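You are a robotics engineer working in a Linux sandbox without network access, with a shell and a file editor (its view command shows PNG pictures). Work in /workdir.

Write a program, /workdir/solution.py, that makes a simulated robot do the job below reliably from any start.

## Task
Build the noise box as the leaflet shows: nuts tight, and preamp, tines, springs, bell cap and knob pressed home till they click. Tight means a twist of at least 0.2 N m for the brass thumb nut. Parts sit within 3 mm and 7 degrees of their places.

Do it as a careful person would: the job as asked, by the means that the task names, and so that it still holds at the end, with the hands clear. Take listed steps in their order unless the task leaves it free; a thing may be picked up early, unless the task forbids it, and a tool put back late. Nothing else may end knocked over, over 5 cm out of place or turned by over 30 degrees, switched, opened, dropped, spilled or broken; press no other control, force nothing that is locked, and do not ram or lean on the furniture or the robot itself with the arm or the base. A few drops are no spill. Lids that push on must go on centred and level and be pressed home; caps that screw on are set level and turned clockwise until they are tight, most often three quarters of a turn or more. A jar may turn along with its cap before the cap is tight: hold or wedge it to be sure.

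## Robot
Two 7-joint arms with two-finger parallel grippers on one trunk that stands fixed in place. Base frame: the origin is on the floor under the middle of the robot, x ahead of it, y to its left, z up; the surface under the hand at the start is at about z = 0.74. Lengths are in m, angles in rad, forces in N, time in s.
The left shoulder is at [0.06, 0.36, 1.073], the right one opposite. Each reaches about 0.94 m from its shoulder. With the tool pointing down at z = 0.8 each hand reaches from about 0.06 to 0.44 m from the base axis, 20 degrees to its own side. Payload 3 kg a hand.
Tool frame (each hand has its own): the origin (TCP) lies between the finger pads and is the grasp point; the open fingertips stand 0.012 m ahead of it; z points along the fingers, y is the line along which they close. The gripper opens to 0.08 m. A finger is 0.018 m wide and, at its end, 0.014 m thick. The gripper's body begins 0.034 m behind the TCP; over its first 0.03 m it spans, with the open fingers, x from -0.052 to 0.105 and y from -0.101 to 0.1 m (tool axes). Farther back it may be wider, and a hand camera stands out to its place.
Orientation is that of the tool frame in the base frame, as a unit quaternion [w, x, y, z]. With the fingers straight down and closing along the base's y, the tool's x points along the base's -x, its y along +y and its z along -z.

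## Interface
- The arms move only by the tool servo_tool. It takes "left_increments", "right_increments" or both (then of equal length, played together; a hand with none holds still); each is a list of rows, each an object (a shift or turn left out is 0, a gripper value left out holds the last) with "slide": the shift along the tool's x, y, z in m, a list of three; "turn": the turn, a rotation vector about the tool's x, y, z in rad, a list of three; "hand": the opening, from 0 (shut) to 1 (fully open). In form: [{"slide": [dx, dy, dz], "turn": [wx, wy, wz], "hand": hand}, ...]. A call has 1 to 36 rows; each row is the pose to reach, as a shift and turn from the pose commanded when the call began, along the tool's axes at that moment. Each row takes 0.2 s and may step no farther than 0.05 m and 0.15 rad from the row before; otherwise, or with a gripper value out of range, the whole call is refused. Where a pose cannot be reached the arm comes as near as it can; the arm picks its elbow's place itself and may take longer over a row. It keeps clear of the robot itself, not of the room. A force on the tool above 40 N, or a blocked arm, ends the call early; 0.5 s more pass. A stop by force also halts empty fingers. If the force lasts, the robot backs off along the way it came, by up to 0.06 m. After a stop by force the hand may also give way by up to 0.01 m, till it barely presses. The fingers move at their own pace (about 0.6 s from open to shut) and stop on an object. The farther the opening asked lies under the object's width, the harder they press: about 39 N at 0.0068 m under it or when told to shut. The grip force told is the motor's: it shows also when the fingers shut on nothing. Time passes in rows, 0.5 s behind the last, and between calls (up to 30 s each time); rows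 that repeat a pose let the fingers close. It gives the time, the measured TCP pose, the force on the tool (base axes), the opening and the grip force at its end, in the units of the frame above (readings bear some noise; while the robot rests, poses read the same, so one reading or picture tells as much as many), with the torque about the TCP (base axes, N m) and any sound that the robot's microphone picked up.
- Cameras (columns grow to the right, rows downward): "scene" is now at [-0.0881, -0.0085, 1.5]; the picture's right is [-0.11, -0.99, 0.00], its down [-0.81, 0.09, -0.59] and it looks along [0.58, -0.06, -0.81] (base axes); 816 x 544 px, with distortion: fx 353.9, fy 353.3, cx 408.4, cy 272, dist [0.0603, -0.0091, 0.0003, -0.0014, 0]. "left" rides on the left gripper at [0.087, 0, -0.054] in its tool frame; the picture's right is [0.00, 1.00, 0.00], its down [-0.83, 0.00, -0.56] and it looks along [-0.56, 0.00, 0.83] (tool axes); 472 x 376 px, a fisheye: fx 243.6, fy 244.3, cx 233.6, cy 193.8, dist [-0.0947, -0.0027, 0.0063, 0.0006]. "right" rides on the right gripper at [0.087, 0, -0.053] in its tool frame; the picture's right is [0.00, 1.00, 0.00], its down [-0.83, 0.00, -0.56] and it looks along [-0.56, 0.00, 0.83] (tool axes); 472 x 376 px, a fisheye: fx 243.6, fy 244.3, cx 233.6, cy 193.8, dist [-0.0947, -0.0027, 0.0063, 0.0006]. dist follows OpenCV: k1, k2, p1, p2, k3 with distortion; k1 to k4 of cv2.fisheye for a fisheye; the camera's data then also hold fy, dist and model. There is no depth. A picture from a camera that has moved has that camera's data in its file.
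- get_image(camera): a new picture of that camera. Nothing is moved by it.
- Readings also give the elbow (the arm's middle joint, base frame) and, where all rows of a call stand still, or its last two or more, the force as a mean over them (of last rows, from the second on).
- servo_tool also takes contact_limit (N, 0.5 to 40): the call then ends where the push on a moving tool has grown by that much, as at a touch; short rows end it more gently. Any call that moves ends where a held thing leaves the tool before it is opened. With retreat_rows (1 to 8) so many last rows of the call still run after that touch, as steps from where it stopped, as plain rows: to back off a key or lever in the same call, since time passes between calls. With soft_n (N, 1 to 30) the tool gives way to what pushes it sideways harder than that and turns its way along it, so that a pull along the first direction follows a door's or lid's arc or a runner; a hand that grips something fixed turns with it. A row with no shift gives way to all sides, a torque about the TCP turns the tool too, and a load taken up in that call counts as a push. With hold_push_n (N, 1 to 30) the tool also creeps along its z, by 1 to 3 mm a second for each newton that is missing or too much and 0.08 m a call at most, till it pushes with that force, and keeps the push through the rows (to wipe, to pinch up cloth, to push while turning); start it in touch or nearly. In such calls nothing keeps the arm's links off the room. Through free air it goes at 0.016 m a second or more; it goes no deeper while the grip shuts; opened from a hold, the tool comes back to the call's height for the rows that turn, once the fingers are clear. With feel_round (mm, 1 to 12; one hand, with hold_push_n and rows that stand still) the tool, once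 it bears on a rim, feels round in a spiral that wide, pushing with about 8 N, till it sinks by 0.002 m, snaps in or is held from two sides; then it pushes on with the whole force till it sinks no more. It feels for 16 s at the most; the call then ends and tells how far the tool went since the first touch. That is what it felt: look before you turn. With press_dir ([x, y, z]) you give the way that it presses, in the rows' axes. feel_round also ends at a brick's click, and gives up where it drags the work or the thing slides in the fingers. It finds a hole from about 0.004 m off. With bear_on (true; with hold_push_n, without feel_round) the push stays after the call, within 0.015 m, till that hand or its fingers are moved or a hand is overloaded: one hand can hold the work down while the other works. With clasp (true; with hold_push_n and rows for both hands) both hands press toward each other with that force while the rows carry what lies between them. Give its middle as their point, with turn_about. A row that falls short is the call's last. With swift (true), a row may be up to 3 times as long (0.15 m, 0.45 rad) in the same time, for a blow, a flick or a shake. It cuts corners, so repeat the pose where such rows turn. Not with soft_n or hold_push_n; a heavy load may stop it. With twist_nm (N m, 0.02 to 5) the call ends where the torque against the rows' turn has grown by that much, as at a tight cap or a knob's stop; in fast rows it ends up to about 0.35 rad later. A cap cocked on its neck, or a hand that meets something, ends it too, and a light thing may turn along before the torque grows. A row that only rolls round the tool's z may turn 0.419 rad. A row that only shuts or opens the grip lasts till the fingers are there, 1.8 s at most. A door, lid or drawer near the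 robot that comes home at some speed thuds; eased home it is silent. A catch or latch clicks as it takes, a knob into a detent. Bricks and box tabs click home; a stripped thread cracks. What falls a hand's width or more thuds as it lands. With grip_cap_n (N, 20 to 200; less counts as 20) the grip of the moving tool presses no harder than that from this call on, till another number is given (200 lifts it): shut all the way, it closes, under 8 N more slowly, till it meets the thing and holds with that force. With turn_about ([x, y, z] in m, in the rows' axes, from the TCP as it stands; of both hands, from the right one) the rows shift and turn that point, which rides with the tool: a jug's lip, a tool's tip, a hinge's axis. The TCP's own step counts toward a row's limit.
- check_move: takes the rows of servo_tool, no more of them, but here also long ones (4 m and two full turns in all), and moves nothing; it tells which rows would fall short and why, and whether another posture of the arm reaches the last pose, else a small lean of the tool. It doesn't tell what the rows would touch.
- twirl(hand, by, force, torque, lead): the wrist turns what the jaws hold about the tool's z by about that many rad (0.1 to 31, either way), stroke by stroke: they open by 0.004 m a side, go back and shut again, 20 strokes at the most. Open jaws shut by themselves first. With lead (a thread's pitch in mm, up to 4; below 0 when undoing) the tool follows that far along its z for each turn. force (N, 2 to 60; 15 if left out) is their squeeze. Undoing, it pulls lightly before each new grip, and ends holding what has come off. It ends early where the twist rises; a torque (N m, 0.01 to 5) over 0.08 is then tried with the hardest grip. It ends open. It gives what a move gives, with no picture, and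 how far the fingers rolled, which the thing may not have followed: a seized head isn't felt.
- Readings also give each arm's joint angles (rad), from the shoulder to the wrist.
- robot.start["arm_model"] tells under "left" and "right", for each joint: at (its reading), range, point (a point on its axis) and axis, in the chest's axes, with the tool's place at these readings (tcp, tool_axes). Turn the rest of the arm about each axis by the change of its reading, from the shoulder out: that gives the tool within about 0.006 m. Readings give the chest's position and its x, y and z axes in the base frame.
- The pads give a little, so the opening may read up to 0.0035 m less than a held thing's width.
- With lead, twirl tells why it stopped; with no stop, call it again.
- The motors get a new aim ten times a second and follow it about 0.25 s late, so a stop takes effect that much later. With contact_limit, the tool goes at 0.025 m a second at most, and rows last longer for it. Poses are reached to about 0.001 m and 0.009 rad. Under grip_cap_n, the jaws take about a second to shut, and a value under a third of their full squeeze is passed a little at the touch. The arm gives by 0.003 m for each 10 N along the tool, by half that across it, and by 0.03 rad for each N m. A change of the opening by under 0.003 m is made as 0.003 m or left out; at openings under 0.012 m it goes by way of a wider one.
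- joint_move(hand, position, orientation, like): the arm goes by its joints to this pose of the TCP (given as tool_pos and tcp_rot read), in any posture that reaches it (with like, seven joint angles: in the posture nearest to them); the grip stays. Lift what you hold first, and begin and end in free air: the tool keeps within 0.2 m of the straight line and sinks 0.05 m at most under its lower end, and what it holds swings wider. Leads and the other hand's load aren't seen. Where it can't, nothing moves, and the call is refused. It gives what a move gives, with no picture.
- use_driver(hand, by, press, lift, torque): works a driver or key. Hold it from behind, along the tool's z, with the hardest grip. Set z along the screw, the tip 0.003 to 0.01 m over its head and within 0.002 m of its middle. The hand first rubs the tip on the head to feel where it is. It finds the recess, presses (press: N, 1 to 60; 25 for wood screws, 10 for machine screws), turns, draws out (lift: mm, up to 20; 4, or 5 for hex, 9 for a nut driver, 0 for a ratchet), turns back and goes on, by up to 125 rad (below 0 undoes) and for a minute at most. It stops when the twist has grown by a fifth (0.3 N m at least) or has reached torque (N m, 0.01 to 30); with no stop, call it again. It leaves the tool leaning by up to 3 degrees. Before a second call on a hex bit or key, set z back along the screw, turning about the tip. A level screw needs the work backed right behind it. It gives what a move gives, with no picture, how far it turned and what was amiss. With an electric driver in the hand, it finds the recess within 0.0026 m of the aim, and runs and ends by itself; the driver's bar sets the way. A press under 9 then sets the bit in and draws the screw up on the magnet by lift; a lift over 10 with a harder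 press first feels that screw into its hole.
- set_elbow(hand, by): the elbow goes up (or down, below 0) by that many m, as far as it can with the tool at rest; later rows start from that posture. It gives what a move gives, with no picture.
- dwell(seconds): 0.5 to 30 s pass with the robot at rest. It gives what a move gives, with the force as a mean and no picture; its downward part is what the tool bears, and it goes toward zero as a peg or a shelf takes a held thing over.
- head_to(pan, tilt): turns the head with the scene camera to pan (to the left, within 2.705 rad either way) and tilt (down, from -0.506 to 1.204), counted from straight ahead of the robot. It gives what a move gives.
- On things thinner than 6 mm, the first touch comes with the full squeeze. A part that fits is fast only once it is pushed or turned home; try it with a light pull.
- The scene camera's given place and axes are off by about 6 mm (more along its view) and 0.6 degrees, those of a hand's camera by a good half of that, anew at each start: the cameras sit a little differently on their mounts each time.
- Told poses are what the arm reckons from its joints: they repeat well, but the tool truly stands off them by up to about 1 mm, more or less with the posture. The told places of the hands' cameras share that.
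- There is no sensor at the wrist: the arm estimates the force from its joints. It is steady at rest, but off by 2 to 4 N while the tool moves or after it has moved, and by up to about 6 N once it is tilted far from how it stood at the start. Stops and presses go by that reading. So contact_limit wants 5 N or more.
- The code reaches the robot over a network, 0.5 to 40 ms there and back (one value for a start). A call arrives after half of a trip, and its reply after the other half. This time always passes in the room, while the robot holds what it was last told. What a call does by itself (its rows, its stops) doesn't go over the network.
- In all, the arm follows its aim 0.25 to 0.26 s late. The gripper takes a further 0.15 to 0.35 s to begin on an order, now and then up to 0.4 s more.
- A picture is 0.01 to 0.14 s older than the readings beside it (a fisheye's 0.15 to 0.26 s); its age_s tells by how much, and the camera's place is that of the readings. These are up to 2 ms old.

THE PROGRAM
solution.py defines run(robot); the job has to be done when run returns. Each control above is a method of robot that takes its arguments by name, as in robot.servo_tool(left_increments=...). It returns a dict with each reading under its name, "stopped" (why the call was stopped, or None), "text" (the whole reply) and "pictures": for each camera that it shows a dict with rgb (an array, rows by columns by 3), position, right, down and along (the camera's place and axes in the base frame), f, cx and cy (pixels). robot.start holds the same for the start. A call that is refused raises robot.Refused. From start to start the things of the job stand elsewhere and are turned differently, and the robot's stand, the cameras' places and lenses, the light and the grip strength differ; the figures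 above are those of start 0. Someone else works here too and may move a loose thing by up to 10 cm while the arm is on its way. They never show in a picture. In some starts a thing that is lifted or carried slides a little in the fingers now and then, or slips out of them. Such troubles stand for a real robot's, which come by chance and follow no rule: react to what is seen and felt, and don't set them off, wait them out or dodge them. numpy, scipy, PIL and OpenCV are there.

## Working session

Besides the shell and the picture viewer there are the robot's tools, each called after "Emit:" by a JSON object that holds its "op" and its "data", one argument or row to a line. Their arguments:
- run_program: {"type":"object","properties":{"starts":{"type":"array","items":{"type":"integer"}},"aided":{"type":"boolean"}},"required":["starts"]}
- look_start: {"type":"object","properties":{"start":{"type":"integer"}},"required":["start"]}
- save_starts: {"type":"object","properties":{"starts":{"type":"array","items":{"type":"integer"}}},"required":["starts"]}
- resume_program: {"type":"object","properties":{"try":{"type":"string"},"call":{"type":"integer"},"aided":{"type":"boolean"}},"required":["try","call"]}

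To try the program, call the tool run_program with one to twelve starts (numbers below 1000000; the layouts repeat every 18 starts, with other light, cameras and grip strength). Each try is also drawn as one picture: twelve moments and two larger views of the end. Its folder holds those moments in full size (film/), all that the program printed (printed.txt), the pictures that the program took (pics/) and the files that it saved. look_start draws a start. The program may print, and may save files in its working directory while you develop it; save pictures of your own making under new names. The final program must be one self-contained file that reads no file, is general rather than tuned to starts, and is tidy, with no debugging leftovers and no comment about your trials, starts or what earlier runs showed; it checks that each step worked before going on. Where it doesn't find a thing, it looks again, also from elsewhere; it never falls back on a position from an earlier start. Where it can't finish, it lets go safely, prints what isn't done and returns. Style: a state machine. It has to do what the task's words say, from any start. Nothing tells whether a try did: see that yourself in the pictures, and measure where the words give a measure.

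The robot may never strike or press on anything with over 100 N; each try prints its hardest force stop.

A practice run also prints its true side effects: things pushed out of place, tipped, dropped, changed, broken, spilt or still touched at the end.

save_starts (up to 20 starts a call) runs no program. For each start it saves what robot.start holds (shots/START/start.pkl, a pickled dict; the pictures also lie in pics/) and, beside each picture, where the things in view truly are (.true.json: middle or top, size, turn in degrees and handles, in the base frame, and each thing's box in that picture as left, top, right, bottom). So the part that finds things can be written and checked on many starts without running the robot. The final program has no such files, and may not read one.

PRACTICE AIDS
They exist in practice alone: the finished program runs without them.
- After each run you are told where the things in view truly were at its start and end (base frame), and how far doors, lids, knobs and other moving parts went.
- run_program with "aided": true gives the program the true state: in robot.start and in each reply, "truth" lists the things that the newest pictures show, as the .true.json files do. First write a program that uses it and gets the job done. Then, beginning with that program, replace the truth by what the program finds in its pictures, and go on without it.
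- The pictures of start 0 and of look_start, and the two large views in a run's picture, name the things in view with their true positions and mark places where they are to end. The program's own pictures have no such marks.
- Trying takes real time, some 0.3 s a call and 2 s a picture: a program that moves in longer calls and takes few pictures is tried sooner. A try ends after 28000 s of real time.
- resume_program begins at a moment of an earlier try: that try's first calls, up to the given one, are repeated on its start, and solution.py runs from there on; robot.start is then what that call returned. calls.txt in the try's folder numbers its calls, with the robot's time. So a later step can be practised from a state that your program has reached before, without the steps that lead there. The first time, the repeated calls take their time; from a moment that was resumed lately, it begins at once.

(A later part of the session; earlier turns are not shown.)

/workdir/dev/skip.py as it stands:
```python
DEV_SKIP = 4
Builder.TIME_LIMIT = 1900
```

```bash
cd /workdir; cat dev/src/55_survey.py dev/src/40_fit.py
```

```text
# ---------------------------------------------------------------------------------------- world

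SURE, PLAUSIBLE, IN_SIGHT = 1.6, 1.15, 0.4


class Chart:
    """Views laid onto the table round a frame, to spot things by their colours."""

    CELL = 2.5 * MM

    def __init__(self, views, frame, x, y, ground=None):
        across, away = np.meshgrid(np.arange(*x, self.CELL), np.arange(*y, self.CELL))
        self.points, self.views, self.sheets = apply(frame, np.dstack([across, away, 0 * away])), views, {}
        if ground is not None:
            self.points[..., 2] -= ground.above(self.points, 0)

    def lay(self, height):
        """Each view with its pixels and their weights, at that height over the chart."""
        if height not in self.sheets:
            points, self.sheets[height] = self.points + height * Z, []
            for view in self.views:
                pixels, eye = view.project(points).astype(np.float32), place(view.pose)
                weight = sample(view.mask, pixels) * (eye[2] - points[..., 2]) ** 5 / gap(points, eye) ** 7
                self.sheets[height].append((view, pixels, weight.astype(np.float32)))
        return self.sheets[height]

    def likeness(self, paint, height, known=()):
        """A paint's likeness, averaged over the views, leaving out the known bodies."""
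        total, weights = 0.0, 1e-3
        for view, pixels, weight in self.lay(height):
            match = likeness(view.image, paint)
            for body in known:
                tips = body.shape.tips - body.shape.centre
                outline = view.project(apply(body.frame, tips + 2.5 * MM * unit(tips)))
                cv2.fillConvexPoly(match, cv2.convexHull(outline.round().astype(np.int32)), 0)
            total, weights = total + weight * sample(match, pixels), weights + weight
        return total / weights

    def spot(self, kind, signs, known, count):
        """Where signs of a kind show most strongly."""
        seeds = []
        for *paints, height in signs:
            strength = 1.0
            for paint in paints:
                match = self.likeness(paint, height * MM, known)
                narrow, wide = (cv2.GaussianBlur(match, (0, 0), k * kind.size * MM / self.CELL) for k in (0.28, 0.8))
                patch = cv2.morphologyEx(narrow, cv2.MORPH_TOPHAT, np.ones((1, kind.size + 16), np.uint8))
                strength = strength * np.minimum(narrow - wide, patch).clip(0) ** (1 / len(paints))
            for rank in range(count):
                if strength.max() > 0.03:
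                    peak = self.points[np.unravel_index(strength.argmax(), strength.shape)]
                    seeds.append((rank, peak + kind.height * MM * Z))
                    strength[gap(self.points, peak) < kind.size * MM] = 0
        return [seed for _, seed in sorted(seeds, key=lambda pair: pair[0])]

    def mat(self):
        """The pose of the mat, x to the right and y away, or None if too little of it shows."""
        blue = cv2.morphologyEx((self.likeness("mat", 0.0) > 0.4).astype(np.uint8), cv2.MORPH_OPEN, np.ones((7, 7)))
        _, labels, stats, _ = cv2.connectedComponentsWithStats(blue)
        patches = 1 + np.flatnonzero(stats[1:, cv2.CC_STAT_AREA] * self.CELL ** 2 > 0.01)
        points = self.points[np.isin(labels, patches)]
        if len(points) * self.CELL ** 2 < 0.08:
            return None
        middle, (length, width), angle = cv2.minAreaRect(points[:, :2].astype(np.float32))
        angle = (angle + 90 * (width > length)) % 180 - 180
        return shift([*middle, points[0, 2]]) @ turn(Z, angle * DEG) if max(length, width) > 0.7 else None


def best_views(point, views, bodies, count=3):
    """The views that show a point from nearby and with nothing in between."""
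    clear = [view for view in views if view.shows(point[None])[0]
             and not any(hidden(point[None], place(view.pose), body, 0)[0] for body in bodies)]
    return sorted(clear, key=lambda view: gap(place(view.pose), point))[:count]


class Finder:
    """Finds how a thing of some kind lies on the ground."""

    def __init__(self, kind, ground, views, others=()):
        self.kind, self.shape, self.ground, self.views, self.others = kind, kind.shape, ground, views, others

    def footing(self, poses):
        """How high each pose floats over where it would rest, and whether the ground is flat there."""
        tips = apply(poses, self.shape.tips)
        clearance = self.ground.above(tips, 0)
        low, high = MM * np.multiply.outer(self.kind.raised, tilt(poses) < 45 * DEG)
        lowest = clearance.min(-1)
        flat = np.ptp(tips[..., 2] - self.ground.above(tips, 4), axis=-1) + np.ptp(tips[..., 2] - clearance, axis=-1)
        return lowest - np.clip(lowest, low, high), (flat < 2 * MM) & (high == low)

    def oddness(self, poses):
        afloat, flat = self.footing(poses)
        slant = np.abs((tilt(poses) + math.pi / 4) % (math.pi / 2) - math.pi / 4) * flat
        return (0.4 * np.clip((np.abs(afloat) - MM) / (8 * MM), 0, 1) + 0.3 * np.minimum(slant / (15 * DEG), 1)
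                + 0.1 * (tilt(poses) > 125 * DEG))

    def guesses(self, seed, scatter, count=1000):
        """Random poses on the ground with the sign near the seed: level, leaning or tumbled."""
        way = DICE.integers(0, 9 if self.kind.tumbles else 4, count) // 2
        lean = np.select([way == 0, way == 1, way == 4], [0, self.kind.lean * DEG * DICE.random(count), math.pi],
                         math.pi / 2 + DICE.normal(0, 8 * DEG, count))
        first, second = DICE.uniform(0, math.tau, (2, count))
        second = np.where(way > 1, second - second % (math.pi / 2), second)
        poses = shift(seed + DICE.normal(0, scatter, (count, 3))) @ turn(Z, first) @ turn(X, lean) @ turn(Z, second)
        poses = poses @ along(Z, -self.kind.height * MM)
        return along(Z, -self.footing(poses)[0]) @ poses

    def likely_poses(self, seed):
        width = 2.0 * MM + 0.05 * self.shape.radius
        spin = width / self.shape.radius / DEG
        sway = min(spin, self.kind.lean + 90 * self.kind.tumbles)
        freedom = leeway([width / MM, width / MM, min(width / MM, 2.5)], [sway, sway, spin]) * 0.8
        return climb(self.shape, self.guesses(seed, 1.2 * width), self.views, width, freedom,
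                     shift(self.shape.centre), self.oddness)[:2]

    def locate(self, seed, hints=()):
        """The likeliest body with its sign near the seed, and how convincing it is."""
        best, merit = None, -np.inf
        for _ in range(3):
            poses = [*self.likely_poses(seed), *hints]
            if self.kind.twin is not None:
                poses += [guess @ self.kind.twin for guess in poses]
            best, merit = max([(best, merit)] + [self.judge(guess) for guess in poses], key=lambda pair: pair[1])
            if not 0.9 < merit < SURE:
                break
            seed, hints = place(best.pose @ along(Z, self.kind.height * MM)), ()
        for tell, change in self.kind.tells:
            if tell(best, self.views) < 0:
                best.pose = best.pose @ change
        return best, merit

    def judge(self, guess):
        """Fits a body closely, level if it may well stand so, and tells how convincing it is."""
        free = self.fit(guess, leeway(3, 5))
        if tilt(free[0].pose) > 40 * DEG or self.kind is BOARD:
            return free
        level = shift(free[0].centre) @ turn(Z, heading(free[0].pose)) @ shift(-self.shape.centre)
        level = self.fit(along(Z, -self.footing(level)[0]) @ level, leeway([3, 3, 0.5], [0.1, 0.1, 5]))
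        return level if level[1] + 0.12 > free[1] or tilt(free[0].pose) < 3 * DEG else free

    def fit(self, guess, spread):
        body = Body(self.shape, guess, self.kind)
        share, poses = refine(body, self.views, spread, others=self.others), body.pose[None]
        return body, share + (resemblance(self.shape.sketch(), poses, self.views, 1.5 * MM) - self.oddness(poses))[0]


class World:
    """What is known of the bench and of the things on it."""

    def __init__(self, mat):
        self.mat, self.bench = mat, Terrain.bench(mat, explored=False)
        self.case, self.leaflet = Body(CASE.shape, mat, CASE), None
        self.clutter, self.loose, self.fitted = [], [], []

    @property
    def assembly(self):
        return [self.case, *self.fitted]

    @property
    def host(self):
        """The part of the box that shows best."""
        return next((body for body in self.fitted if body.kind is BOARD), self.case)

    @property
    def bodies(self):
        return self.assembly + self.loose

    def bodies_but(self, body):
        return [other for other in self.bodies if other is not body]

    def ground(self):
        """What loose things may lie on."""
        return self.bench.plus(apply(body.pose, body.shape.cloud) for body in self.assembly)

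    def terrain(self, without=None):
        """All that is in the way."""
        bodies = [body for body in [self.leaflet, *self.bodies] if body not in (None, without)]
        return self.bench.plus([apply(body.pose, body.shape.cloud) for body in bodies] + self.clutter)

    def chart(self, views, ground=None):
        return Chart(views, self.mat, (-0.58, 0.58), (-0.188, 0.29), ground)

    def find_box(self, views, count=2500):
        """Finds the box anew, wherever it stands on the mat."""
        host = self.host
        spots = apply(self.mat, DICE.uniform([-0.25, -0.12, 0], [0.25, 0.12, 0], (count, 3)))
        spots[:, 2] = host.pose[2, 3]
        poses = shift(spots) @ turn(Z, heading(host.pose) + DICE.uniform(-30, 30, count) * DEG)
        for width in (12, 4):
            freedom = leeway([width, width, 2], [0, 0, width / 3])
            poses = climb(host.shape, poses, views, width * MM, freedom, np.eye(4))
        self.move_box(shift([*poses[0, :2, 3], host.pose[2, 3]]) @ turn(Z, heading(poses[0])))

    def move_box(self, host_pose):
        change = host_pose @ inverse(self.host.pose)
        for body in self.assembly:
            body.pose = change @ body.pose

    def explore(self, views):
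        """Measures the mat, the leaflet, the loose things and the rack and battens."""
        level = along(Z, self.case.pose[2, 3] - self.mat[2, 3]) @ self.mat
        seen = Chart(views, level, (-0.5, 0.5), (-0.24, 0.24)).mat()
        mat = Body(MAT, level if seen is None else seen)
        refine(mat, views, leeway([5, 5, 0.1], [0.02, 0.02, 1]), others=[self.case], reaches=(4, 3, 2, 1.5))
        self.mat, self.bench = mat.pose, Terrain.bench(mat.pose, explored=True)
        self.find_leaflet(views)
        self.find(LOOSE, views, self.bench, [self.case])
        chart = Chart(views, self.mat, (-0.395, 0.395), (-0.155, 0.155))
        wood = (chart.likeness("wood", 12 * MM, self.bodies) > 0.3).astype(np.uint8)
        points = chart.points[cv2.morphologyEx(wood, cv2.MORPH_OPEN, np.ones((2, 2))) > 0]
        self.clutter.append(points + 18 * MM * Z)

    def find_leaflet(self, views):
        lean, count, found = turn(X, 60 * DEG), 1500, []
        views = best_views(place(self.mat @ along(Y, 0.22)), views, [], 4)
        for _ in range(4):
            feet = DICE.uniform([-0.12, 0.2, -MAT_THICKNESS], [0.12, 0.38, -MAT_THICKNESS], (count, 3))
            poses = self.mat @ shift(feet) @ turn(Z, DICE.uniform(-25, 25, count) * DEG) @ lean
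            found.append(climb(LEAFLET, poses, views, 9 * MM, leeway([14, 8, 0], [0, 0, 2.5]), inverse(lean))[0])
        merits = resemblance(LEAFLET, np.array(found), views, 4 * MM)
        self.leaflet = Body(LEAFLET, found[merits.argmax()])

    def track(self, views, carried=()):
        """Follows the box, which may slide, with all that it bears; returns the share that was found."""
        host, others = self.host, [*self.bodies_but(self.host), *carried]

        def fit(guess):
            seen, spread = Body(host.shape, guess), leeway([4, 4, 0.1], [0.02, 0.02, 2])
            return refine(seen, views, spread, None, others, (7, 5, 3, 2, 1.5, 1.5)), seen.pose

        share, found = fit(host.pose)
        if share < 0.62:
            freedom = leeway([4, 4, 0], [0, 0, 1.7])
            guesses = host.pose @ displacement(2 * freedom * DICE.normal(size=(600, 6)))
            rough = climb(host.shape, guesses, views, 3 * MM, freedom, np.eye(4))[0]
            again, moved = max(map(fit, rough @ along(X, MM * np.arange(-14, 15, 7))), key=lambda pair: pair[0])
            share, found = (again, moved) if again > share + 0.04 else (share, found)
        if share > IN_SIGHT:
            self.move_box(found)
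        if host is not self.case:
            refine(self.case, views, leeway([0.4, 0.4, 0.02], [0.02, 0.02, 0.15]), None, [host, *others], (2, 1.5))
        return share

    def review(self, part, views):
        """Measures a part's neighbours anew, and looks for those that have gone or come."""
        ground = self.ground()
        for body in self.loose[:]:
            near = best_views(body.centre, views, self.bodies_but(body))
            if body is not part and len(near) > 1 and gap(body.centre, part.centre) < 0.1 + body.shape.radius:
                seen, merit = Finder(body.kind, ground, near, self.bodies_but(body)).judge(body.pose)
                if merit > PLAUSIBLE:
                    body.pose = seen.pose
                elif merit < 0.8:
                    self.loose.remove(body)
                    self.find([body.kind], views, ground, self.assembly)

    def lookalikes(self):
        """The fitted parts that a loose one might be taken for."""
        return [body for body in self.fitted if body.kind is not BOARD]

    def footprint(self, board):
        """Room for the battens that the soundboard may have hidden."""
        points = apply(board.pose, board.shape.hull)
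        return points * [1, 1, 0] + (self.mat[2, 3] + 9 * MM) * Z

    def missing(self, kind):
        return kind.count - sum(body.kind is kind for body in self.bodies)

    def find(self, kinds, views, ground, ignored):
        """Adds the missing things of some kinds that the views show, apart from ignored bodies."""
        chart, doubtful = self.chart(views, ground), []

        def accept(body):
            if self.missing(body.kind) and not any(overlap(body, other) for other in self.loose + ignored):
                self.loose.append(body)

        for kind, signs in [(kind, kind.signs) for kind in kinds] + [(kind, [("odd", 10)]) for kind in kinds]:
            known = [self.leaflet, *self.loose, *ignored]
            for seed in chart.spot(kind, signs, known, self.missing(kind) + 7) if self.missing(kind) else ():
                near = best_views(seed, views, self.bodies)
                if near and self.missing(kind):
                    body, merit = Finder(kind, ground, near, self.bodies).locate(seed)
                    merit -= 0.45 * (MAT_PRINT.depth(apply(inverse(self.mat), body.centre[None]))[0] > 0)
                    if merit > SURE:
                        accept(body)
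                    elif merit > PLAUSIBLE:
                        doubtful.append((merit, body))
        for _, body in sorted(doubtful, key=lambda pair: -pair[0]):
            accept(body)


def overlap(body, other):
    return max(b.shape.depth(apply(inverse(b.pose), apply(a.pose, a.shape.hull))).max()
               for a, b in ((body, other), (other, body))) > 2.4 * MM or gap(body.centre, other.centre) < 12 * MM


def calibrate(case, views):
    """Fits a camera's mount together with the case, taking in one view after the other."""
    for count in range(2, len(views)):
        refine(case, views[:count], leeway([10, 10, 0.1], [0.02, 0.02, 3]), reaches=(9, 6, 4), calibrate=True)
    return refine(case, views, leeway([5, 5, 0.3], [0.02, 0.02, 2]), reaches=(7, 5, 4, 3, 2, 1.5), calibrate=True)


def fit_in_hand(part, view, touching):
    """Measures how a part sits in the fingers: it may have swung, and slid down or, if touching, aside."""
    closing = unit(view.tool[:3, 1] * [1, 1, 0])
    frame = pose(np.stack([np.cross(closing, Z), closing, Z], 1), place(view.tool @ along(Z, 5 * MM)))
    slide, swing = grid(span(-1, 1, 0.125) * (4 if touching else 12) * MM, span(-16, 16, 2) * DEG)
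    poses = frame @ along(X if touching else Z, slide) @ turn(Y, swing) @ inverse(frame) @ part.pose
    moved = Body(part.shape, poses[resemblance(part.shape.sketch(), poses, [view], 1.5 * MM).argmax()])
    shifts, sway = [2, 1, 0.15] if touching else [0.8, 1, 0.8], 0.3 if tilt(part.pose) < 2 * DEG else 2
    firm = refine(part, [view], leeway(shifts, [0.3, sway, 0.5]), frame, reaches=(5, 4, 3, 2, 1.5, 1.5))
    slipped = refine(moved, [view], leeway(shifts, [0.3, 2, 0.5]), frame, reaches=(4, 3, 2, 1.5, 1.5))
    if slipped > firm + 0.2:
        part.pose = moved.pose
    return firm, slipped

# -------------------------------------------------------------------------------------- fitting

def leeway(shifts, turns):
    """Standard deviations of a pose, from millimetres and degrees."""
    return np.concatenate([MM * np.ones(3) * shifts, DEG * np.ones(3) * turns])


def hidden(points, eye, body, depth):
    """Which points lie behind the body, as seen from the eye."""
    sight = unit(eye - points)
    nearest = ((body.centre - points) * sight).sum(1)
    near = gap(points + np.maximum(nearest, 0)[:, None] * sight, body.centre) < body.shape.radius + 2 * MM
    steps = np.arange(-1, 1, 1.5 * MM / body.shape.radius) * body.shape.radius
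    steps = np.maximum(nearest[near, None] + steps, 1.5 * MM)
    rays = points[near, None] + sight[near, None] * steps[..., None]
    near[near] = body.shape.depth(apply(inverse(body.pose), rays)).max(1) > depth
    return near


def edge_samples(body, view, others):
    """The edge samples that a view shows: points, ways across and shades in the body's frame."""
    eye = place(view.pose)
    points, across, shown, _ = (a[0] for a in body.shape.edges(apply(inverse(body.pose), eye[None])))
    seen = apply(body.pose, points)
    shown &= view.shows(seen)
    for blocker in [body] + [other for other in others if other is not body]:
        shown[shown] = ~hidden(seen[shown], eye, blocker, 0.3 * MM if blocker is body else -1.2 * MM)
    return points[shown], across[shown], body.shape.shades[shown]


def find_edges(view, pixels, normals, shades, reach):
    """How far along each normal the picture has an edge, and how clear it is from 0 to 1."""
    offsets = np.arange(-reach - 1.25, reach + 1.3, 0.5)
    line = pixels[:, None] + normals[:, None] * offsets[:, None]
    beside = normals[:, None, ::-1] * [1, -1]
    profile = sum(sample(view.image, line + side * beside, cv2.INTER_CUBIC) for side in (-0.9, 0, 0.9)) / 3
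    change = profile[:, :-3] - profile[:, 3:]
    strength = np.where(shades[:, None] == 0, gap(change, 0), shades[:, None] * change.sum(-1) / 1.7)
    before, here, after = strength[:, :-2], strength[:, 1:-1], strength[:, 2:]
    offsets = offsets[1:-4] + 0.75
    merit = np.where((here >= before) & (here >= after), np.sqrt(np.maximum(here, 0)), 0)
    best = np.arange(len(pixels)), (merit * np.exp(-0.6 * (offsets / reach) ** 2)).argmax(1)
    fine = 0.25 * (before - after)[best] / np.minimum((before - 2 * here + after)[best], -1e-3)
    return offsets[best[1]] + np.clip(fine, -0.5, 0.5), merit[best] ** 4 / (merit[best] ** 4 + 150)


def refine(body, views, spread, frame=None, others=(), reaches=(3, 2, 1.5, 1.5), calibrate=False):
    """Moves a body till its edges lie on those in the views; returns the share that was found.

    The body may stray from its pose by about spread, along and about the axes of frame. Each of
    several views has a little play; with calibrate their common mount is fitted as well.
    """
    frame = body.frame if frame is None else frame
    rest, mount = inverse(frame) @ body.pose, views[0].mount
    cameras = [view.told if calibrate else view.pose for view in views]
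    play = leeway(0.3, 0.1) if len(views) > 1 else leeway(0.001, 0.001)
    spread = np.array([spread, leeway(4, 0.25) if calibrate else leeway(0.001, 0.001)] + [play] * len(views))
    x, share = np.zeros_like(spread), 0.0
    x[1] = calibrate * mount.offset
    nudges = 1e-5 * np.vstack([np.zeros(12), np.eye(12)])
    for number, reach in enumerate(reaches):
        if number % 3 == 0:
            samples = [edge_samples(body, view, others) for view in views]
        rows = []
        for k, (view, camera, (points, across, shades)) in enumerate(zip(views, cameras, samples), 2):
            if len(points):
                eyes = camera @ displacement(x[1] + x[k] + nudges[:, 6:])
                relative = inverse(eyes) @ frame @ displacement(x[0] + nudges[:, :6]) @ rest
                pixels = view.pixels(apply(relative, points))
                normals = unit(view.pixels(apply(relative[0], points + 0.1 * MM * across)) - pixels[0])
                slopes = ((pixels[1:] - pixels[0]) * normals).sum(-1).T / 1e-5
                J = np.zeros((len(points), *x.shape))
                J[:, 0], J[:, 1], J[:, k] = slopes[:, :6], slopes[:, 6:], slopes[:, 6:]
                rows.append((J.reshape(len(J), -1), *find_edges(view, pixels[0], normals, shades, reach)))
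        if not rows:
            return 0.0
        J, miss, weight = (np.concatenate(column) for column in zip(*rows))
        stiffness, step = spread.ravel() ** -2.0, np.zeros(x.size)
        for _ in range(5):
            trust = 2 * weight / (1 + ((miss - J @ step) / (0.3 * reach)) ** 2) / max(1.0, reach / 2) ** 2
            step = np.linalg.solve(J.T * trust @ J + np.diag(stiffness), J.T * trust @ miss - stiffness * x.ravel())
        x += step.reshape(x.shape)
        share = np.sum(weight * (np.abs(miss - J @ step) < 0.8)) / max(len(miss), 25)
        body.pose = frame @ displacement(x[0]) @ rest
        if calibrate:
            mount.offset = x[1].copy()
    return share
```

```bash
cd /workdir; cat dev/t_plan.py; cat dev/fake.py | head -80; cat dev/lib.py
```

```text
from lib import *
import time
class R:
    class Refused(Exception): pass
    def __init__(s,n): s.start=start(n)
for s in [int(a) for a in sys.argv[1:]]:
    W,M=world_of(s); B=Builder(R(s)); B.world=W; line=[]; t0=time.time()
    for a in B.arms: a.q=a.parking
    while B.jobs:
        t1=time.time(); job=B.job; parts=sorted([b for b in W.loose if b.kind is job.kind],key=lambda b:tilt(b.pose))
        txt=job.kind.name.split()[-1][:3]
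        if parts:
            p=parts[0]; g=plan_grasp(p,B.seat,B.arms,W); W.loose.remove(p)
            if g is None: txt+=' NONE t%.0f %s'%(tilt(p.pose)/DEG,p.centre.round(2))
            else:
                h=inverse(g.tool)@p.pose; txt+=' %s%.1f'%(g.arm.side[0],g.cost)
                if g.cost>1.2: txt+='(t%.0f l%.0f/%.0f)'%(tilt(p.pose)/DEG,180-tilt(g.tool)/DEG,180-tilt(h)/DEG)
                if g.relay:
                    g.arm.tool=g.tool; c,T,q=plan_set_down(p.kind,h,g.width,g.arm,W); txt+='relay%.1f'%c
            if job.kind is BOARD: W.clutter.append(W.footprint(p))
        else: txt+=' -'
        b=Body(job.kind.shape,B.seat,job.kind); W.fitted.append(b)
        if job.kind is NUT:
            try: a,T,q,sw=plan_sweep(b,B.arms,W); txt+='s%s%.1f'%(a.side[0],sw)
            except Trouble: txt+='NOSWEEP'
            b.pose=b.pose@along(Z,-0.006)
        line.append(txt+('[%.0fs]'%(time.time()-t1))*(time.time()-t1>4)); B.jobs.pop(0)
    print(s,'%.0fs'%(time.time()-t0),'|'.join(line),flush=True)
# stand-in for the robot with perfect perception: catches coding errors before a real try
import os,sys; os.makedirs('/tmp/fake',exist_ok=True); os.chdir('/tmp/fake'); sys.path.insert(0,'/workdir/dev')
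from lib import *
import lib,time
S=lib.load(['/workdir/dev/log.py','/workdir/dev/skip.py']); globals().update({k:v for k,v in S.__dict__.items() if not k.startswith('_') and k not in('print','run')})
class Fake:
    class Refused(Exception): pass
    def __init__(s,n): s.start=start(n); s.state=dict(s.start); s.K={k:Kinematics(s.start,k) for k in ('left','right')}; s.turned=0
    def put(s,side,q,**kw):
        T=s.K[side].forward(np.array([q]))[0][0]; x,y,z,w=Rotation.from_matrix(T[:3,:3]).as_quat()
        s.state.update({side+'_tool_pos':list(T[:3,3]),side+'_tcp_rot':[w,x,y,z],side+'_joint angles':list(q),'stopped':None}); return dict(s.state,**kw)
    def joint_move(s,hand,position,orientation,like): return s.put(hand,like)
    def dwell(s,seconds): return dict(s.state)
    def twirl(s,hand,**kw): s.turned=0; return dict(s.state,stopped='the twist at the wrist rose to the torque asked for')
    def get_image(s,camera): return dict(pictures={camera:s.start['pictures'][camera]})
    def servo_tool(s,**kw):
        side='left' if 'left_increments' in kw else 'right'; rows=kw[side+'_increments']; r=rows[-1]; q=np.array([s.state[side+'_joint angles']]); B=S._S['B']
        assert 1<=len(rows)<=36; P=np.array([[0]*6]+[[*x.get('slide',[0,0,0]),*x.get('turn',[0,0,0])] for x in rows]); D=np.diff(P,axis=0)
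        assert gap(D[:,:3],0).max()<=.05 and (gap(D[:,3:],0).max()<=.15 or (np.abs(D[:,:5]).max()==0 and np.abs(D[:,5]).max()<=.419)),D
        r=dict(r,hand=rows[0]['hand']) if 'hand' in rows[0] else r
        if 'hand' in r: s.state[side+'_opening']=r['hand']*0.08 or (0.024 if S._S['state']=='TIGHTEN' else S._S['w']-.001)
        if 'turn' in r and 'slide' not in r:
            q[0,6]+=r['turn'][2]*s.K[side].roll_sense; assert s.K[side].low[6]<q[0,6]<s.K[side].high[6]; s.turned+=max(r['turn'][2],0); return s.put(side,q[0],stopped='the torque grew' if S._S['B'].turned>37 and 'twist_nm' in kw else None)
        T=s.K[side].forward(q)[0]@pose(rotation(r.get('turn',[0,0,0])),r.get('slide',[0,0,0])); q,ok=s.K[side].solve(T,q,False)
        if not ok[0]: S._say('UNREACHABLE')
        return s.put(side,q[0],heard='snap' if 'hold_push_n' in kw else None)
n=int(sys.argv[1]); d=pickle.load(open(f'/workdir/tmp/world{n}.pkl','rb')); KIND={k.name:k for k in LOOSE}
Builder.find_mat=lambda B:d['mat']
World.find_box=lambda W,v:W.move_box(d['case'])
def explore(W,v): W.bench=Terrain.bench(d['mat'],True); W.leaflet=Body(LEAFLET,d['leaflet']); W.clutter=d['clutter']; W.loose=[Body(KIND[k].shape,T,KIND[k]) for k,T in d['loose']]
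World.explore=explore; S.calibrate=lambda *a:1.0; S.refine=lambda *a,**k:1.0; S.fit_in_hand=lambda *a:None; World.review=lambda *a:None; World.find=lambda *a:None
Finder.locate=lambda F,seed,hints=():(Body(F.shape,hints[0],F.kind),2.0)
S._wrap(S.__dict__,'plan_grasp',lambda g,*a:S._S.update(w=g and g.width))
S.run(Fake(n))
# loads the program's sources as a module for offline work
import sys,types,glob,pickle,os
def load(extra=()):
    m=types.ModuleType('sol'); sys.modules['sol']=m
    for f in sorted(glob.glob('/workdir/dev/src/*.py'))+list(extra):
        exec(compile(open(f).read(),f,'exec'),m.__dict__)
    return m
sol=load(); globals().update({k:v for k,v in sol.__dict__.items() if not k.startswith('__')})
np.set_printoptions(precision=3,suppress=True,linewidth=170)
def logs(run): return pickle.load(open(f'/workdir/runs/{run}/log.pkl','rb'))
def start(n): return pickle.load(open(f'/workdir/shots/{n%18}/start.pkl','rb'))
def save(name,rgb): cv2.imwrite('/workdir/tmp/'+name,np.ascontiguousarray(np.clip(rgb,0,255).astype(np.uint8)[...,::-1]))
def tile(ims,c,name):
    ims=list(ims); h=max(i.shape[0] for i in ims); w=max(i.shape[1] for i in ims)
    ims=[np.pad(i,((0,h-i.shape[0]),(0,w-i.shape[1]),(0,0))) for i in ims]
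    while len(ims)%c: ims.append(ims[0]*0)
    save(name,np.vstack([np.hstack(ims[k:k+c]) for k in range(0,len(ims),c)]))
def big(im,f): return cv2.resize(np.ascontiguousarray(im),None,fx=f,fy=f,interpolation=cv2.INTER_CUBIC)
RUNS={s:f'013_start{s}' for s in range(108,117)}; RUNS.update({s:f'014_start{s}' for s in [*range(117,126),131]})
def overlay(view,bodies,f=2,others=(),box=None):
    im=big(np.clip(view.image,0,255).astype(np.uint8),f).copy()
    for b in bodies:
        p,a,s=edge_samples(b,view,others)
        if len(p):
            for u,v in (view.project(apply(b.pose,p))+0.5)*f-0.5: cv2.circle(im,(int(round(u*16)),int(round(v*16))),14,(255,0,255),-1,cv2.LINE_AA,4)
    if box is not None:
        c,r=box; u,v=(view.project(c[None])[0]*f).astype(int); im=np.pad(im,((r,r),(r,r),(0,0))); u=np.clip(u,0,im.shape[1]-2*r); v=np.clip(v,0,im.shape[0]-2*r); im=im[v:v+2*r,u:u+2*r]
    return im[::-1,::-1]
def views_of(L,mounts,tag=None,side=None):
    return [View(l['picture'],mounts[l['side']],l['tool'],l['opening']) for l in L if l['side']!='scene' and (tag is None or l['tag'] in tag) and (side is None or l['side']==side)]
def mounts_of(s):
    cal=pickle.load(open('/workdir/tmp/cal.pkl','rb')); M={k:Mount() for k in ('left','right')}
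    for k in M: T=cal[s][0][k]; M[k].offset=np.r_[T[:3,3],rotation_vector(T[:3,:3])] if T.ndim==2 else T
    return M,cal[s][1][1]
def truth_of(L):
    d={}
    for l in L:
        for t in l.get('truth') or []: d[(t['name'],tuple(t['centre']))]=t
    return list(d.values())
def closeups(L,M):
    # (truth entry, views) for each close-up pair
    T=sorted(L[-1]['truth'] if L[-1]['tag']=='start' else truth_of(L),key=lambda t:t['centre'][1]); out=[]; i=0
    C=[l for l in L if l['tag'] not in ('survey','calib','leaflet','parked','start')]
    while i+1<len(C):
        a,b=C[i],C[i+1]
        if a['tag']==b['tag'] and abs(gap(place(a['tool']),place(b['tool']))-0.13)<0.015 and np.abs(a['tool'][:3,:3]-b['tool'][:3,:3]).max()<0.03:
            V=views_of([a,b],M); ray=V[0].told[:3,2]; mid=(place(V[0].told)+place(V[1].told))/2
            t=min((t for t in T if t['name']==a['tag']),key=lambda t:-unit(np.array(t['centre'])-mid)@ray); out.append((t,V)); i+=2
        else: i+=1
    return out
KINDS={'teal microphone puck':'puck','block battery':'battery','soundboard':'board','copper bell':'bell','green preamp block':'preamp','brass thumb nut':'nut','coil spring':'spring','red tine':'red','yellow tine':'yellow','orange tine':'orange','green tine':'green'}
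KIND={k.name:k for k in LOOSE}
def world_of(s):
    d=pickle.load(open(f'/workdir/tmp/world{s}.pkl','rb')); W=World(d['mat']); W.bench=Terrain.bench(d['mat'],True); W.case=Body(CASE.shape,d['case'],CASE); W.leaflet=Body(LEAFLET,d['leaflet'])
    W.clutter=d['clutter']; W.loose=[Body(KIND[n].shape,T,KIND[n]) for n,T in d['loose']]; M={k:Mount() for k in ('left','right')}
    for k in M: M[k].offset=d['mounts'][k]
    return W,M
import json
class Try:
    def __init__(s,name):
        s.dir=glob.glob(f'/workdir/runs/*{name}')[-1] if not os.path.isdir(f'/workdir/runs/{name}') else f'/workdir/runs/{name}'
        s.dir=sorted(glob.glob(f'/workdir/runs/*{name}'))[-1]; d=pickle.load(open(s.dir+'/snap.pkl','rb')); s.snaps={x['n']:x for x in d['snaps']}; s.clutter=d['clutter'] or []; s.start=d['start']
        s.M={k:Mount() for k in ('left','right')}; last=d['snaps'][-1]['world']
        F=sorted((f for f in glob.glob(s.dir+'/pics/*.png') if not f.endswith('scene.png') and '/000_' not in f),key=lambda f:int(os.path.basename(f).split('_')[0])); s.files={}; i=0
        for n,x in s.snaps.items():
            j=next((j for j in range(i,min(i+6,len(F))) if gap(json.load(open(F[j][:-3]+'json'))['position'],place(x['tool']@shift(EYE)))<0.0035),None)
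            if j is not None: s.files[n]=F[j]; i=j+1
        for k in s.M: s.M[k].offset=last['mounts'][k]; s.M[k].gain=last['gains'][k]
    def view(s,n):
        x=s.snaps[n]; f=s.files[n]
        p=json.load(open(f[:-3]+'json')); p['rgb']=cv2.imread(f)[...,::-1]; s.M[x['side']].gain=x['world']['gains'][x['side']]; v=View(p,s.M[x['side']],x['tool'],x['opening']); v.n=n; return v
    def world(s,n):
        d=s.snaps[n]['world']; W=World(d['mat']); W.bench=Terrain.bench(d['mat'],d['leaflet'] is not None); W.clutter=list(s.clutter) if d['leaflet'] is not None else []
        if d['case'] is not None: W.case=Body(CASE.shape,d['case'],CASE)
        if d['leaflet'] is not None: W.leaflet=Body(LEAFLET,d['leaflet'])
        W.loose=[Body(KIND[k].shape,T,KIND[k]) for k,T in d['loose']]; W.fitted=[Body(KIND[k].shape,T,KIND[k]) for k,T in d['fitted']]; return W
    def held(s,n):
        x=s.snaps[n]; k=JOBS[x['job']].kind
        return None if x['held'] is None else Body(k.shape,x['tool']@x['held'],k)
    def draw(s,n,f=1.3,box=None):
        W=s.world(n); h=s.held(n); B=W.bodies+[h]*(h is not None); im=np.ascontiguousarray(overlay(s.view(n),B,f,B,box)); cv2.putText(im,str(n),(3,14),0,.5,(255,255,0)); return im
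SRC={0:108,1:'019_start253',2:'019_start254',3:'019_start255',4:112,5:'019_start257',6:114,7:'019_start259',8:'018_start242',9:'018_start243',10:'018_start244',11:'019_start263',12:'019_start264',13:'019_start265',14:'017_start230',15:123,16:124,17:125}
def survey_of(s):
    if isinstance(s,int):
        W,M=world_of(s); return W,views_of(logs(RUNS[s]),M,('survey',)),M
    t=Try(s); first=min(n for n,x in t.snaps.items() if x['state']!='SURVEY'); V=[t.view(n) for n,x in t.snaps.items() if x['state']=='SURVEY' and n in t.files]
    return t.world(first),[v for v in V if place(v.pose)[2]>0.749+0.265],t.M
def onmat(W,p): return (apply(inverse(W.mat),np.array(p)[None])[0]*1e3).round().astype(int).tolist()
```

```bash
cd /workdir; cat dev/src/20_shapes.py dev/src/10_kin.py
```

```text
# --------------------------------------------------------------------------------------- shapes

COMPASS = np.array([[math.cos(angle), math.sin(angle), rise]
                    for angle in np.arange(0.1, math.tau, math.tau / 16) for rise in (-3, -0.2, 0.2, 3)])


@dataclass
class Solid:
    """An upright box or cylinder in a shape's frame. Its sizes are given in millimetres."""

    half: tuple
    low: float
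    high: float
    at: tuple = (0, 0)
    round: bool = False

    def __post_init__(self):
        self.centre = MM * np.array([*self.at, (self.low + self.high) / 2])
        self.size = MM * np.array([*self.half, (self.high - self.low) / 2])

    def depth(self, points):
        """How deep the points lie inside; negative outside."""
        off = np.abs(points - self.centre)
        if self.round:
            return np.minimum(self.size[0] - np.hypot(off[..., 0], off[..., 1]),
                              self.size[2] - off[..., 2])
        return (self.size - off).min(-1)

    def rim(self, step):
        """Points round the upright faces, and the outward direction at each."""
        if self.round:
            angle = np.linspace(0, math.tau, max(10, round(math.tau * self.size[0] / step)), False)
            out = np.stack([np.cos(angle), np.sin(angle), 0 * angle], 1)
            return self.centre * [1, 1, 0] + self.size[0] * out, out
        points, normals = [], []
        for out in (X, Y, -X, -Y):
            side = np.cross(Z, out)
            length = abs(side @ self.size)
            count = max(3, round(2 * length / step))
            run = np.linspace(-length, length, 2 * count + 1)[1::2]
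            points.append(self.centre * [1, 1, 0] + out * self.size + np.outer(run, side))
            normals.append(np.tile(out, (count, 1)))
        return np.vstack(points), np.vstack(normals)

    def skin(self, step):
        x, y, z = grid(span(-self.size[0], self.size[0], step),
                       span(-self.size[1], self.size[1], step), [-self.size[2], self.size[2]])
        ends = np.stack([x, y, z], 1) + self.centre
        rim = self.rim(step)[0]
        walls = [rim + z * Z for z in span(self.low * MM, self.high * MM, step)]
        return np.vstack([ends[self.depth(ends) > -1e-6]] + walls)


def cylinder(radius, low, high, at=(0, 0)):
    return Solid((radius, radius), low, high, at, True)


class Shape:
    """Solids for clearance and sight, and sample points on the edges that show in pictures."""

    def __init__(self, solids, step, colours=(), coarse=False):
        self.solids, self.step, self.colours = solids, step * MM, colours
        self.hull = np.vstack([solid.skin(4 * MM) for solid in solids])
        self.cloud = self.hull if coarse else np.vstack([solid.skin(1.4 * MM) for solid in solids])
        self.centre = (self.cloud.min(0) + self.cloud.max(0)) / 2
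        self.radius = gap(self.cloud, self.centre).max()
        self.tips = self.hull[np.unique((self.hull @ COMPASS.T).argmax(0))]
        self.sharp, self.limbs = np.zeros((0, 17)), np.zeros((0, 6))

    def add(self, *columns):
        """Edge samples: point, tangent, way out, the two faces that meet, colour and shade."""
        count = len(columns[0])
        block = np.hstack([np.broadcast_to(np.atleast_1d(c), (count, np.atleast_1d(c).shape[-1]))
                           for c in columns])
        self.sharp = np.vstack([self.sharp, block])

    def outline(self, solid, colour=-1, top=True, bottom=True, step=None, chamfer=0.0):
        """Adds the edges and limbs of a solid, which may have a chamfer round its foot."""
        step = step * MM if step else self.step
        rim, out = solid.rim(step)
        for shown, height, face in ((top, solid.high, Z), (bottom, solid.low + chamfer, -Z)):
            if shown:
                self.add(rim + height * MM * Z, np.cross(Z, out), out + face, out, face, colour, 0)
        heights = span(solid.low * MM, solid.high * MM, step / 2)[1:-1:2]
        for height in heights:
            if solid.round:
                limbs = [[*solid.centre[:2], height, solid.size[0], side, colour] for side in (-1, 1)]
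                self.limbs = np.vstack([self.limbs, limbs])
            else:
                out = np.array([X + Y, X - Y, Y - X, -X - Y])
                corners = solid.centre * [1, 1, 0] + out * solid.size + height * Z
                self.add(corners, Z, out, out * X, out * Y, colour, 0)
        return self

    def mark(self, solid, shade=0, face=Z, colour=-1, step=None):
        """Adds the rim of a hole or patch; shade is 1 if it is lighter inside and -1 if darker."""
        rim, out = solid.rim(step * MM if step else self.step)
        self.add(rim + solid.high * MM * Z, np.cross(Z, out), out, face, face, colour, shade)
        return self

    def sketch(self):
        """A copy with only some of the painted edge samples, for quick comparisons."""
        sketch = copy.copy(self)
        sharp, limbs = self.sharp[self.sharp[:, 15] >= 0], self.limbs[self.limbs[:, 5] >= 0]
        stride = 1 + 2 * ((len(sharp) + len(limbs)) // 150)
        sketch.sharp, sketch.limbs = sharp[::stride], limbs[::stride]
        return sketch

    def edges(self, eye):
        """For each eye: points, ways across the edges, which show, and which are outline."""
        point, tangent, out, first, second = (self.sharp[:, k:k + 3] for k in range(0, 15, 3))
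        sight = unit(eye[:, None] - point)
        facing = [dot(sight, face) > 0.03 for face in (first, second)]
        across = unit(np.cross(tangent, sight))
        across *= np.sign(dot(across, out))[..., None]
        centre, radius, side = self.limbs[:, :3], self.limbs[:, 3:4], self.limbs[:, 4:5]
        toward = (eye[:, None] - centre) * [1, 1, 0]
        cosine = np.minimum(radius / (gap(toward, 0)[..., None] + 1e-9), 1)
        toward = unit(toward)
        aside = cosine * toward + side * np.sqrt(1 - cosine ** 2) * np.cross(Z, toward)
        seen = cosine[..., 0] < 0.5
        return (np.concatenate([point + 0 * sight, centre + radius * aside], 1),
                np.concatenate([across, aside], 1),
                np.concatenate([facing[0] | facing[1], seen], 1),
                np.concatenate([(facing[0] ^ facing[1]) | (self.sharp[:, 16] != 0), seen], 1))

    @property
    def paints(self):
        return np.concatenate([self.sharp[:, 15], self.limbs[:, 5]]).astype(int)

    @property
    def shades(self):
        return np.concatenate([self.sharp[:, 16], 0 * self.limbs[:, 5]])

    def depth(self, points):
        return np.max([solid.depth(points) for solid in self.solids], 0)


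@dataclass(eq=False)
class Body:
    shape: Shape
    pose: np.ndarray
    kind: object = None

    @property
    def centre(self):
        return apply(self.pose, self.shape.centre[None])[0]

    @property
    def frame(self):
        return self.pose @ shift(self.shape.centre)


STUDS = [(-103, -53), (-103, 53), (103, -53), (103, 53)]
PEGS = [(-48, 48), (0, 48), (48, 48)]
HOLES = [(-65 + 26 * k, 10) for k in range(6)]
POST, SHAFT = (-42, -38), (48, -40)
PREAMP_FRAME, PUCK_FRAME, BATTERY_FRAME = (-58, 0), (0, 8), (58, 14)
FLOOR, RIM, DECK = 10.0, 40.0, 45.0
TINES = {"red": 115, "orange": 105, "yellow": 95, "green": 85, "blue": 75, "purple": 65}


def case_shape():
    """The case: x to the right, y away from the robot, z up from its underside."""
    outside = Solid((118, 68), 0, RIM)
    frames = [(Solid((18.4, 25.3), FLOOR, 15, PREAMP_FRAME), Solid((15.6, 22.7), FLOOR, 15, PREAMP_FRAME)),
              (cylinder(22.4, FLOOR, 15, PUCK_FRAME), cylinder(18.6, FLOOR, 15, PUCK_FRAME)),
              (Solid((29.1, 16.4), FLOOR, 15, BATTERY_FRAME), Solid((26.1, 13.7), FLOOR, 15, BATTERY_FRAME))]
    pins = [cylinder(2.8, RIM, 62, at) for at in STUDS] + [cylinder(2.9, 46, 56, SHAFT)]
    walls = [Solid((118, 4), 0, RIM, (0, y)) for y in (-64, 64)]
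    walls += [Solid((4, 68), 0, RIM, (x, 0)) for x in (-114, 114)]
    walls += [Solid((7.5, 7.5), 0, RIM, at) for at in STUDS]
    shape = Shape([Solid((118, 68), 0, FLOOR), cylinder(11, FLOOR, 38, SHAFT), cylinder(4.7, 38, 46, SHAFT)]
                  + walls + pins + [outer for outer, _ in frames], 12, ("walnut",))
    shape.outline(outside, 0)
    for outer, inner in frames:
        shape.mark(outer, 1, step=7).mark(inner, -1, step=7)
    for pin in pins:
        shape.outline(pin, bottom=False, step=3)
    return shape


def board_shape():
    """The soundboard in the axes of the case, z up from its top face."""
    plate, bridge = Solid((118, 68), -5, 0), Solid((80, 9), 0, 18, (0, 10))
    post = [cylinder(6, 0, 24, POST), cylinder(2.8, 24, 37, POST)]
    pegs = [cylinder(3, 1.5, 11.5, at) for at in PEGS]
    washers = [cylinder(9.5, 0, 1.5, at) for at in PEGS]
    shape = Shape([plate, bridge] + post + pegs + washers, 12, ("wood", "walnut"))
    shape.outline(plate, 0, bottom=False).outline(bridge, 1, step=9)
    shape.outline(post[0], step=5).outline(post[1], bottom=False, step=4)
    for washer in washers:
        shape.mark(washer, step=5)
    for x, y in HOLES:
        shape.mark(cylinder(2.9, 0, 18, (x, y)), -1).mark(cylinder(4.8, -1, 0, (x, -5.5)))
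    return shape


def nut_shape():
    disc, boss = cylinder(12.3, 4, 14), cylinder(8, 0, 4)
    shape = Shape([disc, boss], 2.5, ("brass",)).outline(disc, 0, chamfer=0.6).outline(boss, top=False, step=3)
    return shape.mark(cylinder(3.1, 0, 14), -1).mark(cylinder(3.1, -1, 0), -1, -Z)


def plain_shape(radius, height, colour):
    """A knob or cap: closed on top, with a bore underneath."""
    body = cylinder(radius, 0, height)
    shape = Shape([body], radius / 5, (colour,)).outline(body, 0).mark(cylinder(3, -1, 0), -1, -Z)
    return shape.mark(body, 1, colour=0) if colour == "white" else shape


def bell_shape():
    body = cylinder(23.9, 0, 18)
    return Shape([body], 4, ("copper",)).outline(body, 0).mark(cylinder(3.4, 0, 18), -1, step=1.5)


def puck_shape():
    body = cylinder(17.7, 0, 24)
    shape = Shape([body], 3.5, ("teal",)).outline(body, 0, chamfer=1.0)
    return shape.mark(cylinder(14.8, 0, 24), step=5).mark(cylinder(9.3, 0, 24), 1)


def battery_shape():
    body = Solid((23.8, 13), 0, 17)
    shape = Shape([body], 4, ("black", "yellow")).outline(body, 0, chamfer=0.9)
    return shape.mark(Solid((21.3, 7.3), 0, 17, (-0.7, 0)), 1, colour=1)


def preamp_shape():
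    body = Solid((15, 22), 0, 19)
    return Shape([body], 4, ("green",)).outline(body, 0, chamfer=1.1)


def spring_shape():
    base, coil = cylinder(9.85, 0, 13.5), cylinder(8.4, 13.5, 58.7)
    shape = Shape([base, coil], 2.5, ("black", "steel"))
    return shape.outline(base, 0).outline(coil, 1, bottom=False, step=4)


def tine_shape(colour):
    foot, collar, rod = cylinder(2.3, 0, 15), cylinder(7.3, 15, 40), cylinder(2.3, 40, TINES[colour])
    shape = Shape([foot, collar, rod], 2.5, (colour, "brass")).outline(collar, 0)
    return shape.outline(rod, 1, bottom=False, step=5).outline(foot, top=False, bottom=False, step=4)


def mat_shape():
    body = Solid((400, 160), -9, 0)
    return Shape([body], 25, ("mat",), coarse=True).outline(body, 0, bottom=False)


def leaflet_shape():
    """The sheet, y up along it from its foot and z out of its face, with its darkest drawing."""
    sheet = Solid((212, 152), -3, 0, (0, 152))
    shape = Shape([sheet, Solid((212, 4), 0, 12, (0, 0))], 16, ("paper", "wood"), coarse=True)
    return shape.outline(sheet, 0, bottom=False).mark(Solid((60, 34), -1, 0, (100, 47)), -1, colour=1, step=9)

# ----------------------------------------------------------------------------------- kinematics

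class Kinematics:
    """Forward and inverse kinematics of one arm, and balls that cover its links."""

    RADII = MM * np.array([95, 80, 75, 110, 80, 72, 72, 72, 75, 80, 85, 65, 60, 45, 45, 35, 35])
    HAND_BALLS = MM * np.array([[0, 0, -205], [0, 0, -120], [0, 70, -65], [0, -70, -65], [88, 0, -62], [0, 0, -10]])

    def __init__(self, start, side):
        model = start["arm_model"][side]
        chest, axes = np.array(start["chest position"]), np.array(start["chest axes"]).T
        self.at = np.array(model["at"])
        self.low, self.high = np.array(model["range"]).T
        self.points = np.array(model["point"]) @ axes.T + chest
        self.axes = unit(np.array(model["axis"]) @ axes.T)
        self.tool = pose(nearest_rotation(axes @ np.array(model["tool_axes"]).T),
                         axes @ model["tcp"] + chest)
        self.shoulder, self.roll_sense = self.points[1], round(self.axes[6] @ self.tool[:3, 2])
        self.rest = np.array([0.0, 0.2, 0.0, 2.0, 0.0, 0.9, (self.low[6] + self.high[6]) / 2])
        self.skew = np.array([np.cross(np.eye(3), axis) for axis in self.axes])

    def forward(self, q):
        """The tool's pose, with every joint's point and axis."""
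        R, t = np.tile(np.eye(3), (len(q), 1, 1)), np.zeros((len(q), 3))
        points, axes = [], []
        for point, axis, K, angle in zip(self.points, self.axes, self.skew, (q - self.at).T):
            points.append(R @ point + t)
            axes.append(R @ axis)
            angle = angle[:, None, None]
            R = R @ (np.eye(3) + np.sin(angle) * K + (1 - np.cos(angle)) * (K @ K))
            t = points[-1] - R @ point
        return pose(R, t) @ self.tool, np.stack(points, 1), np.stack(axes, 1)

    def balls(self, q):
        """Four for the base, two for each of upper arm, elbow and forearm, then wrist and hand."""
        tool, points, axes = self.forward(q)
        shoulder, upper, elbow, wrist = (points[:, k] for k in (1, 2, 3, 5))
        links = [shoulder - drop * Z for drop in (0.3, 0.2, 0.1, 0.0)]
        links += [(shoulder + upper) / 2, upper, elbow - 0.055 * axes[:, 3], elbow + 0.055 * axes[:, 3],
                  (2 * elbow + wrist) / 3, (elbow + 2 * wrist) / 3, wrist]
        return np.concatenate([np.stack(links, 1), apply(tool, self.HAND_BALLS)], 1)

    def room(self, balls, others):
        """The least gap that the arm leaves to itself and to the other arm's balls."""
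        def between(mine, theirs, centres):
            apart = gap(balls[:, mine, None], centres[:, None, theirs])
            return (apart - self.RADII[mine, None] - self.RADII[theirs]).min((1, 2))

        return np.minimum.reduce([between(np.s_[10:], np.s_[:5], balls),
                                  between(np.s_[13:], np.s_[5:10], balls),
                                  between(np.s_[4:], np.s_[:], others)])

    def strain(self, q):
        """How awkward postures are, and the gradient of that."""
        weight = np.array([0.0, 0.0, 0.25, 0.0, 0.1, 0.0, 0.03])
        low = self.low + [0.4, 0.3, 0.4, 1.0, 0.4, 0.4, 0.7]
        high = self.high - [0.4, 0.3, 0.4, 0.35, 0.4, 0.3, 0.7]
        over = np.maximum(q - high, 0) - np.maximum(low - q, 0)
        steep = np.array([6.0, 8.0, 6.0, 14.0, 6.0, 8.0, 4.0])
        off = q - self.rest
        return (weight * off ** 2 + steep * over ** 2).sum(1), 2 * (weight * off + steep * over)

    def solve(self, goals, q, relax=True, steps=26):
        """Postures near the seeds q for the goals, and whether each reaches its goal."""
        low, high = self.low + [0.1, 0.1, 0.1, 0.55, 0.1, 0.15, 0.2], self.high - [0.1, 0.1, 0.1, 0.2, 0.1, 0.1, 0.2]
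        for step in range(steps + 1):
            tool, points, axes = self.forward(q)
            twist = rotation_vector(goals[..., :3, :3] @ tool[:, :3, :3].swapaxes(1, 2))
            error = np.hstack([place(goals) - place(tool), 0.3 * twist])
            if step == steps:
                break
            J = np.concatenate([np.cross(axes, place(tool)[:, None] - points), 0.3 * axes], 2)
            pull = np.zeros_like(q)
            if relax and step < steps - 5:
                pull = np.clip(-0.12 * self.strain(q)[1], -0.2, 0.2)
            error -= np.einsum("njk,nj->nk", J, pull)
            damped = J.swapaxes(1, 2) @ J + 2e-4 * np.eye(6)
            move = pull + (J @ np.linalg.solve(damped, error[..., None]))[..., 0]
            move /= np.maximum(1, np.abs(move).max(1) / 0.5)[:, None]
            q = np.clip(q + move, low, high)
        return q, np.linalg.norm(error, axis=1) < MM

    def seeds(self, goals, swivel):
        """Rough postures for the goals, with the elbow swung aside by swivel."""
        q = np.tile(self.rest, (len(goals), 1))
        reach = place(goals @ along(Z, -0.2)) - self.shoulder
        q[:, 0] = np.arctan2(reach[:, 1], reach[:, 0]) * np.sign(self.axes[0, 2]) - swivel
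        q[:, 1] += 0.5 * abs(swivel)
        q[:, 2] = swivel
        tool, _, axes = self.forward(q)
        have, want = tool[:, :3, 1], goals[:, :3, 1]
        roll = np.arctan2((want * np.cross(axes[:, 6], have)).sum(1), (want * have).sum(1))
        q[:, 6] = np.clip(q[:, 6] + roll, self.low[6], self.high[6])
        return q
```

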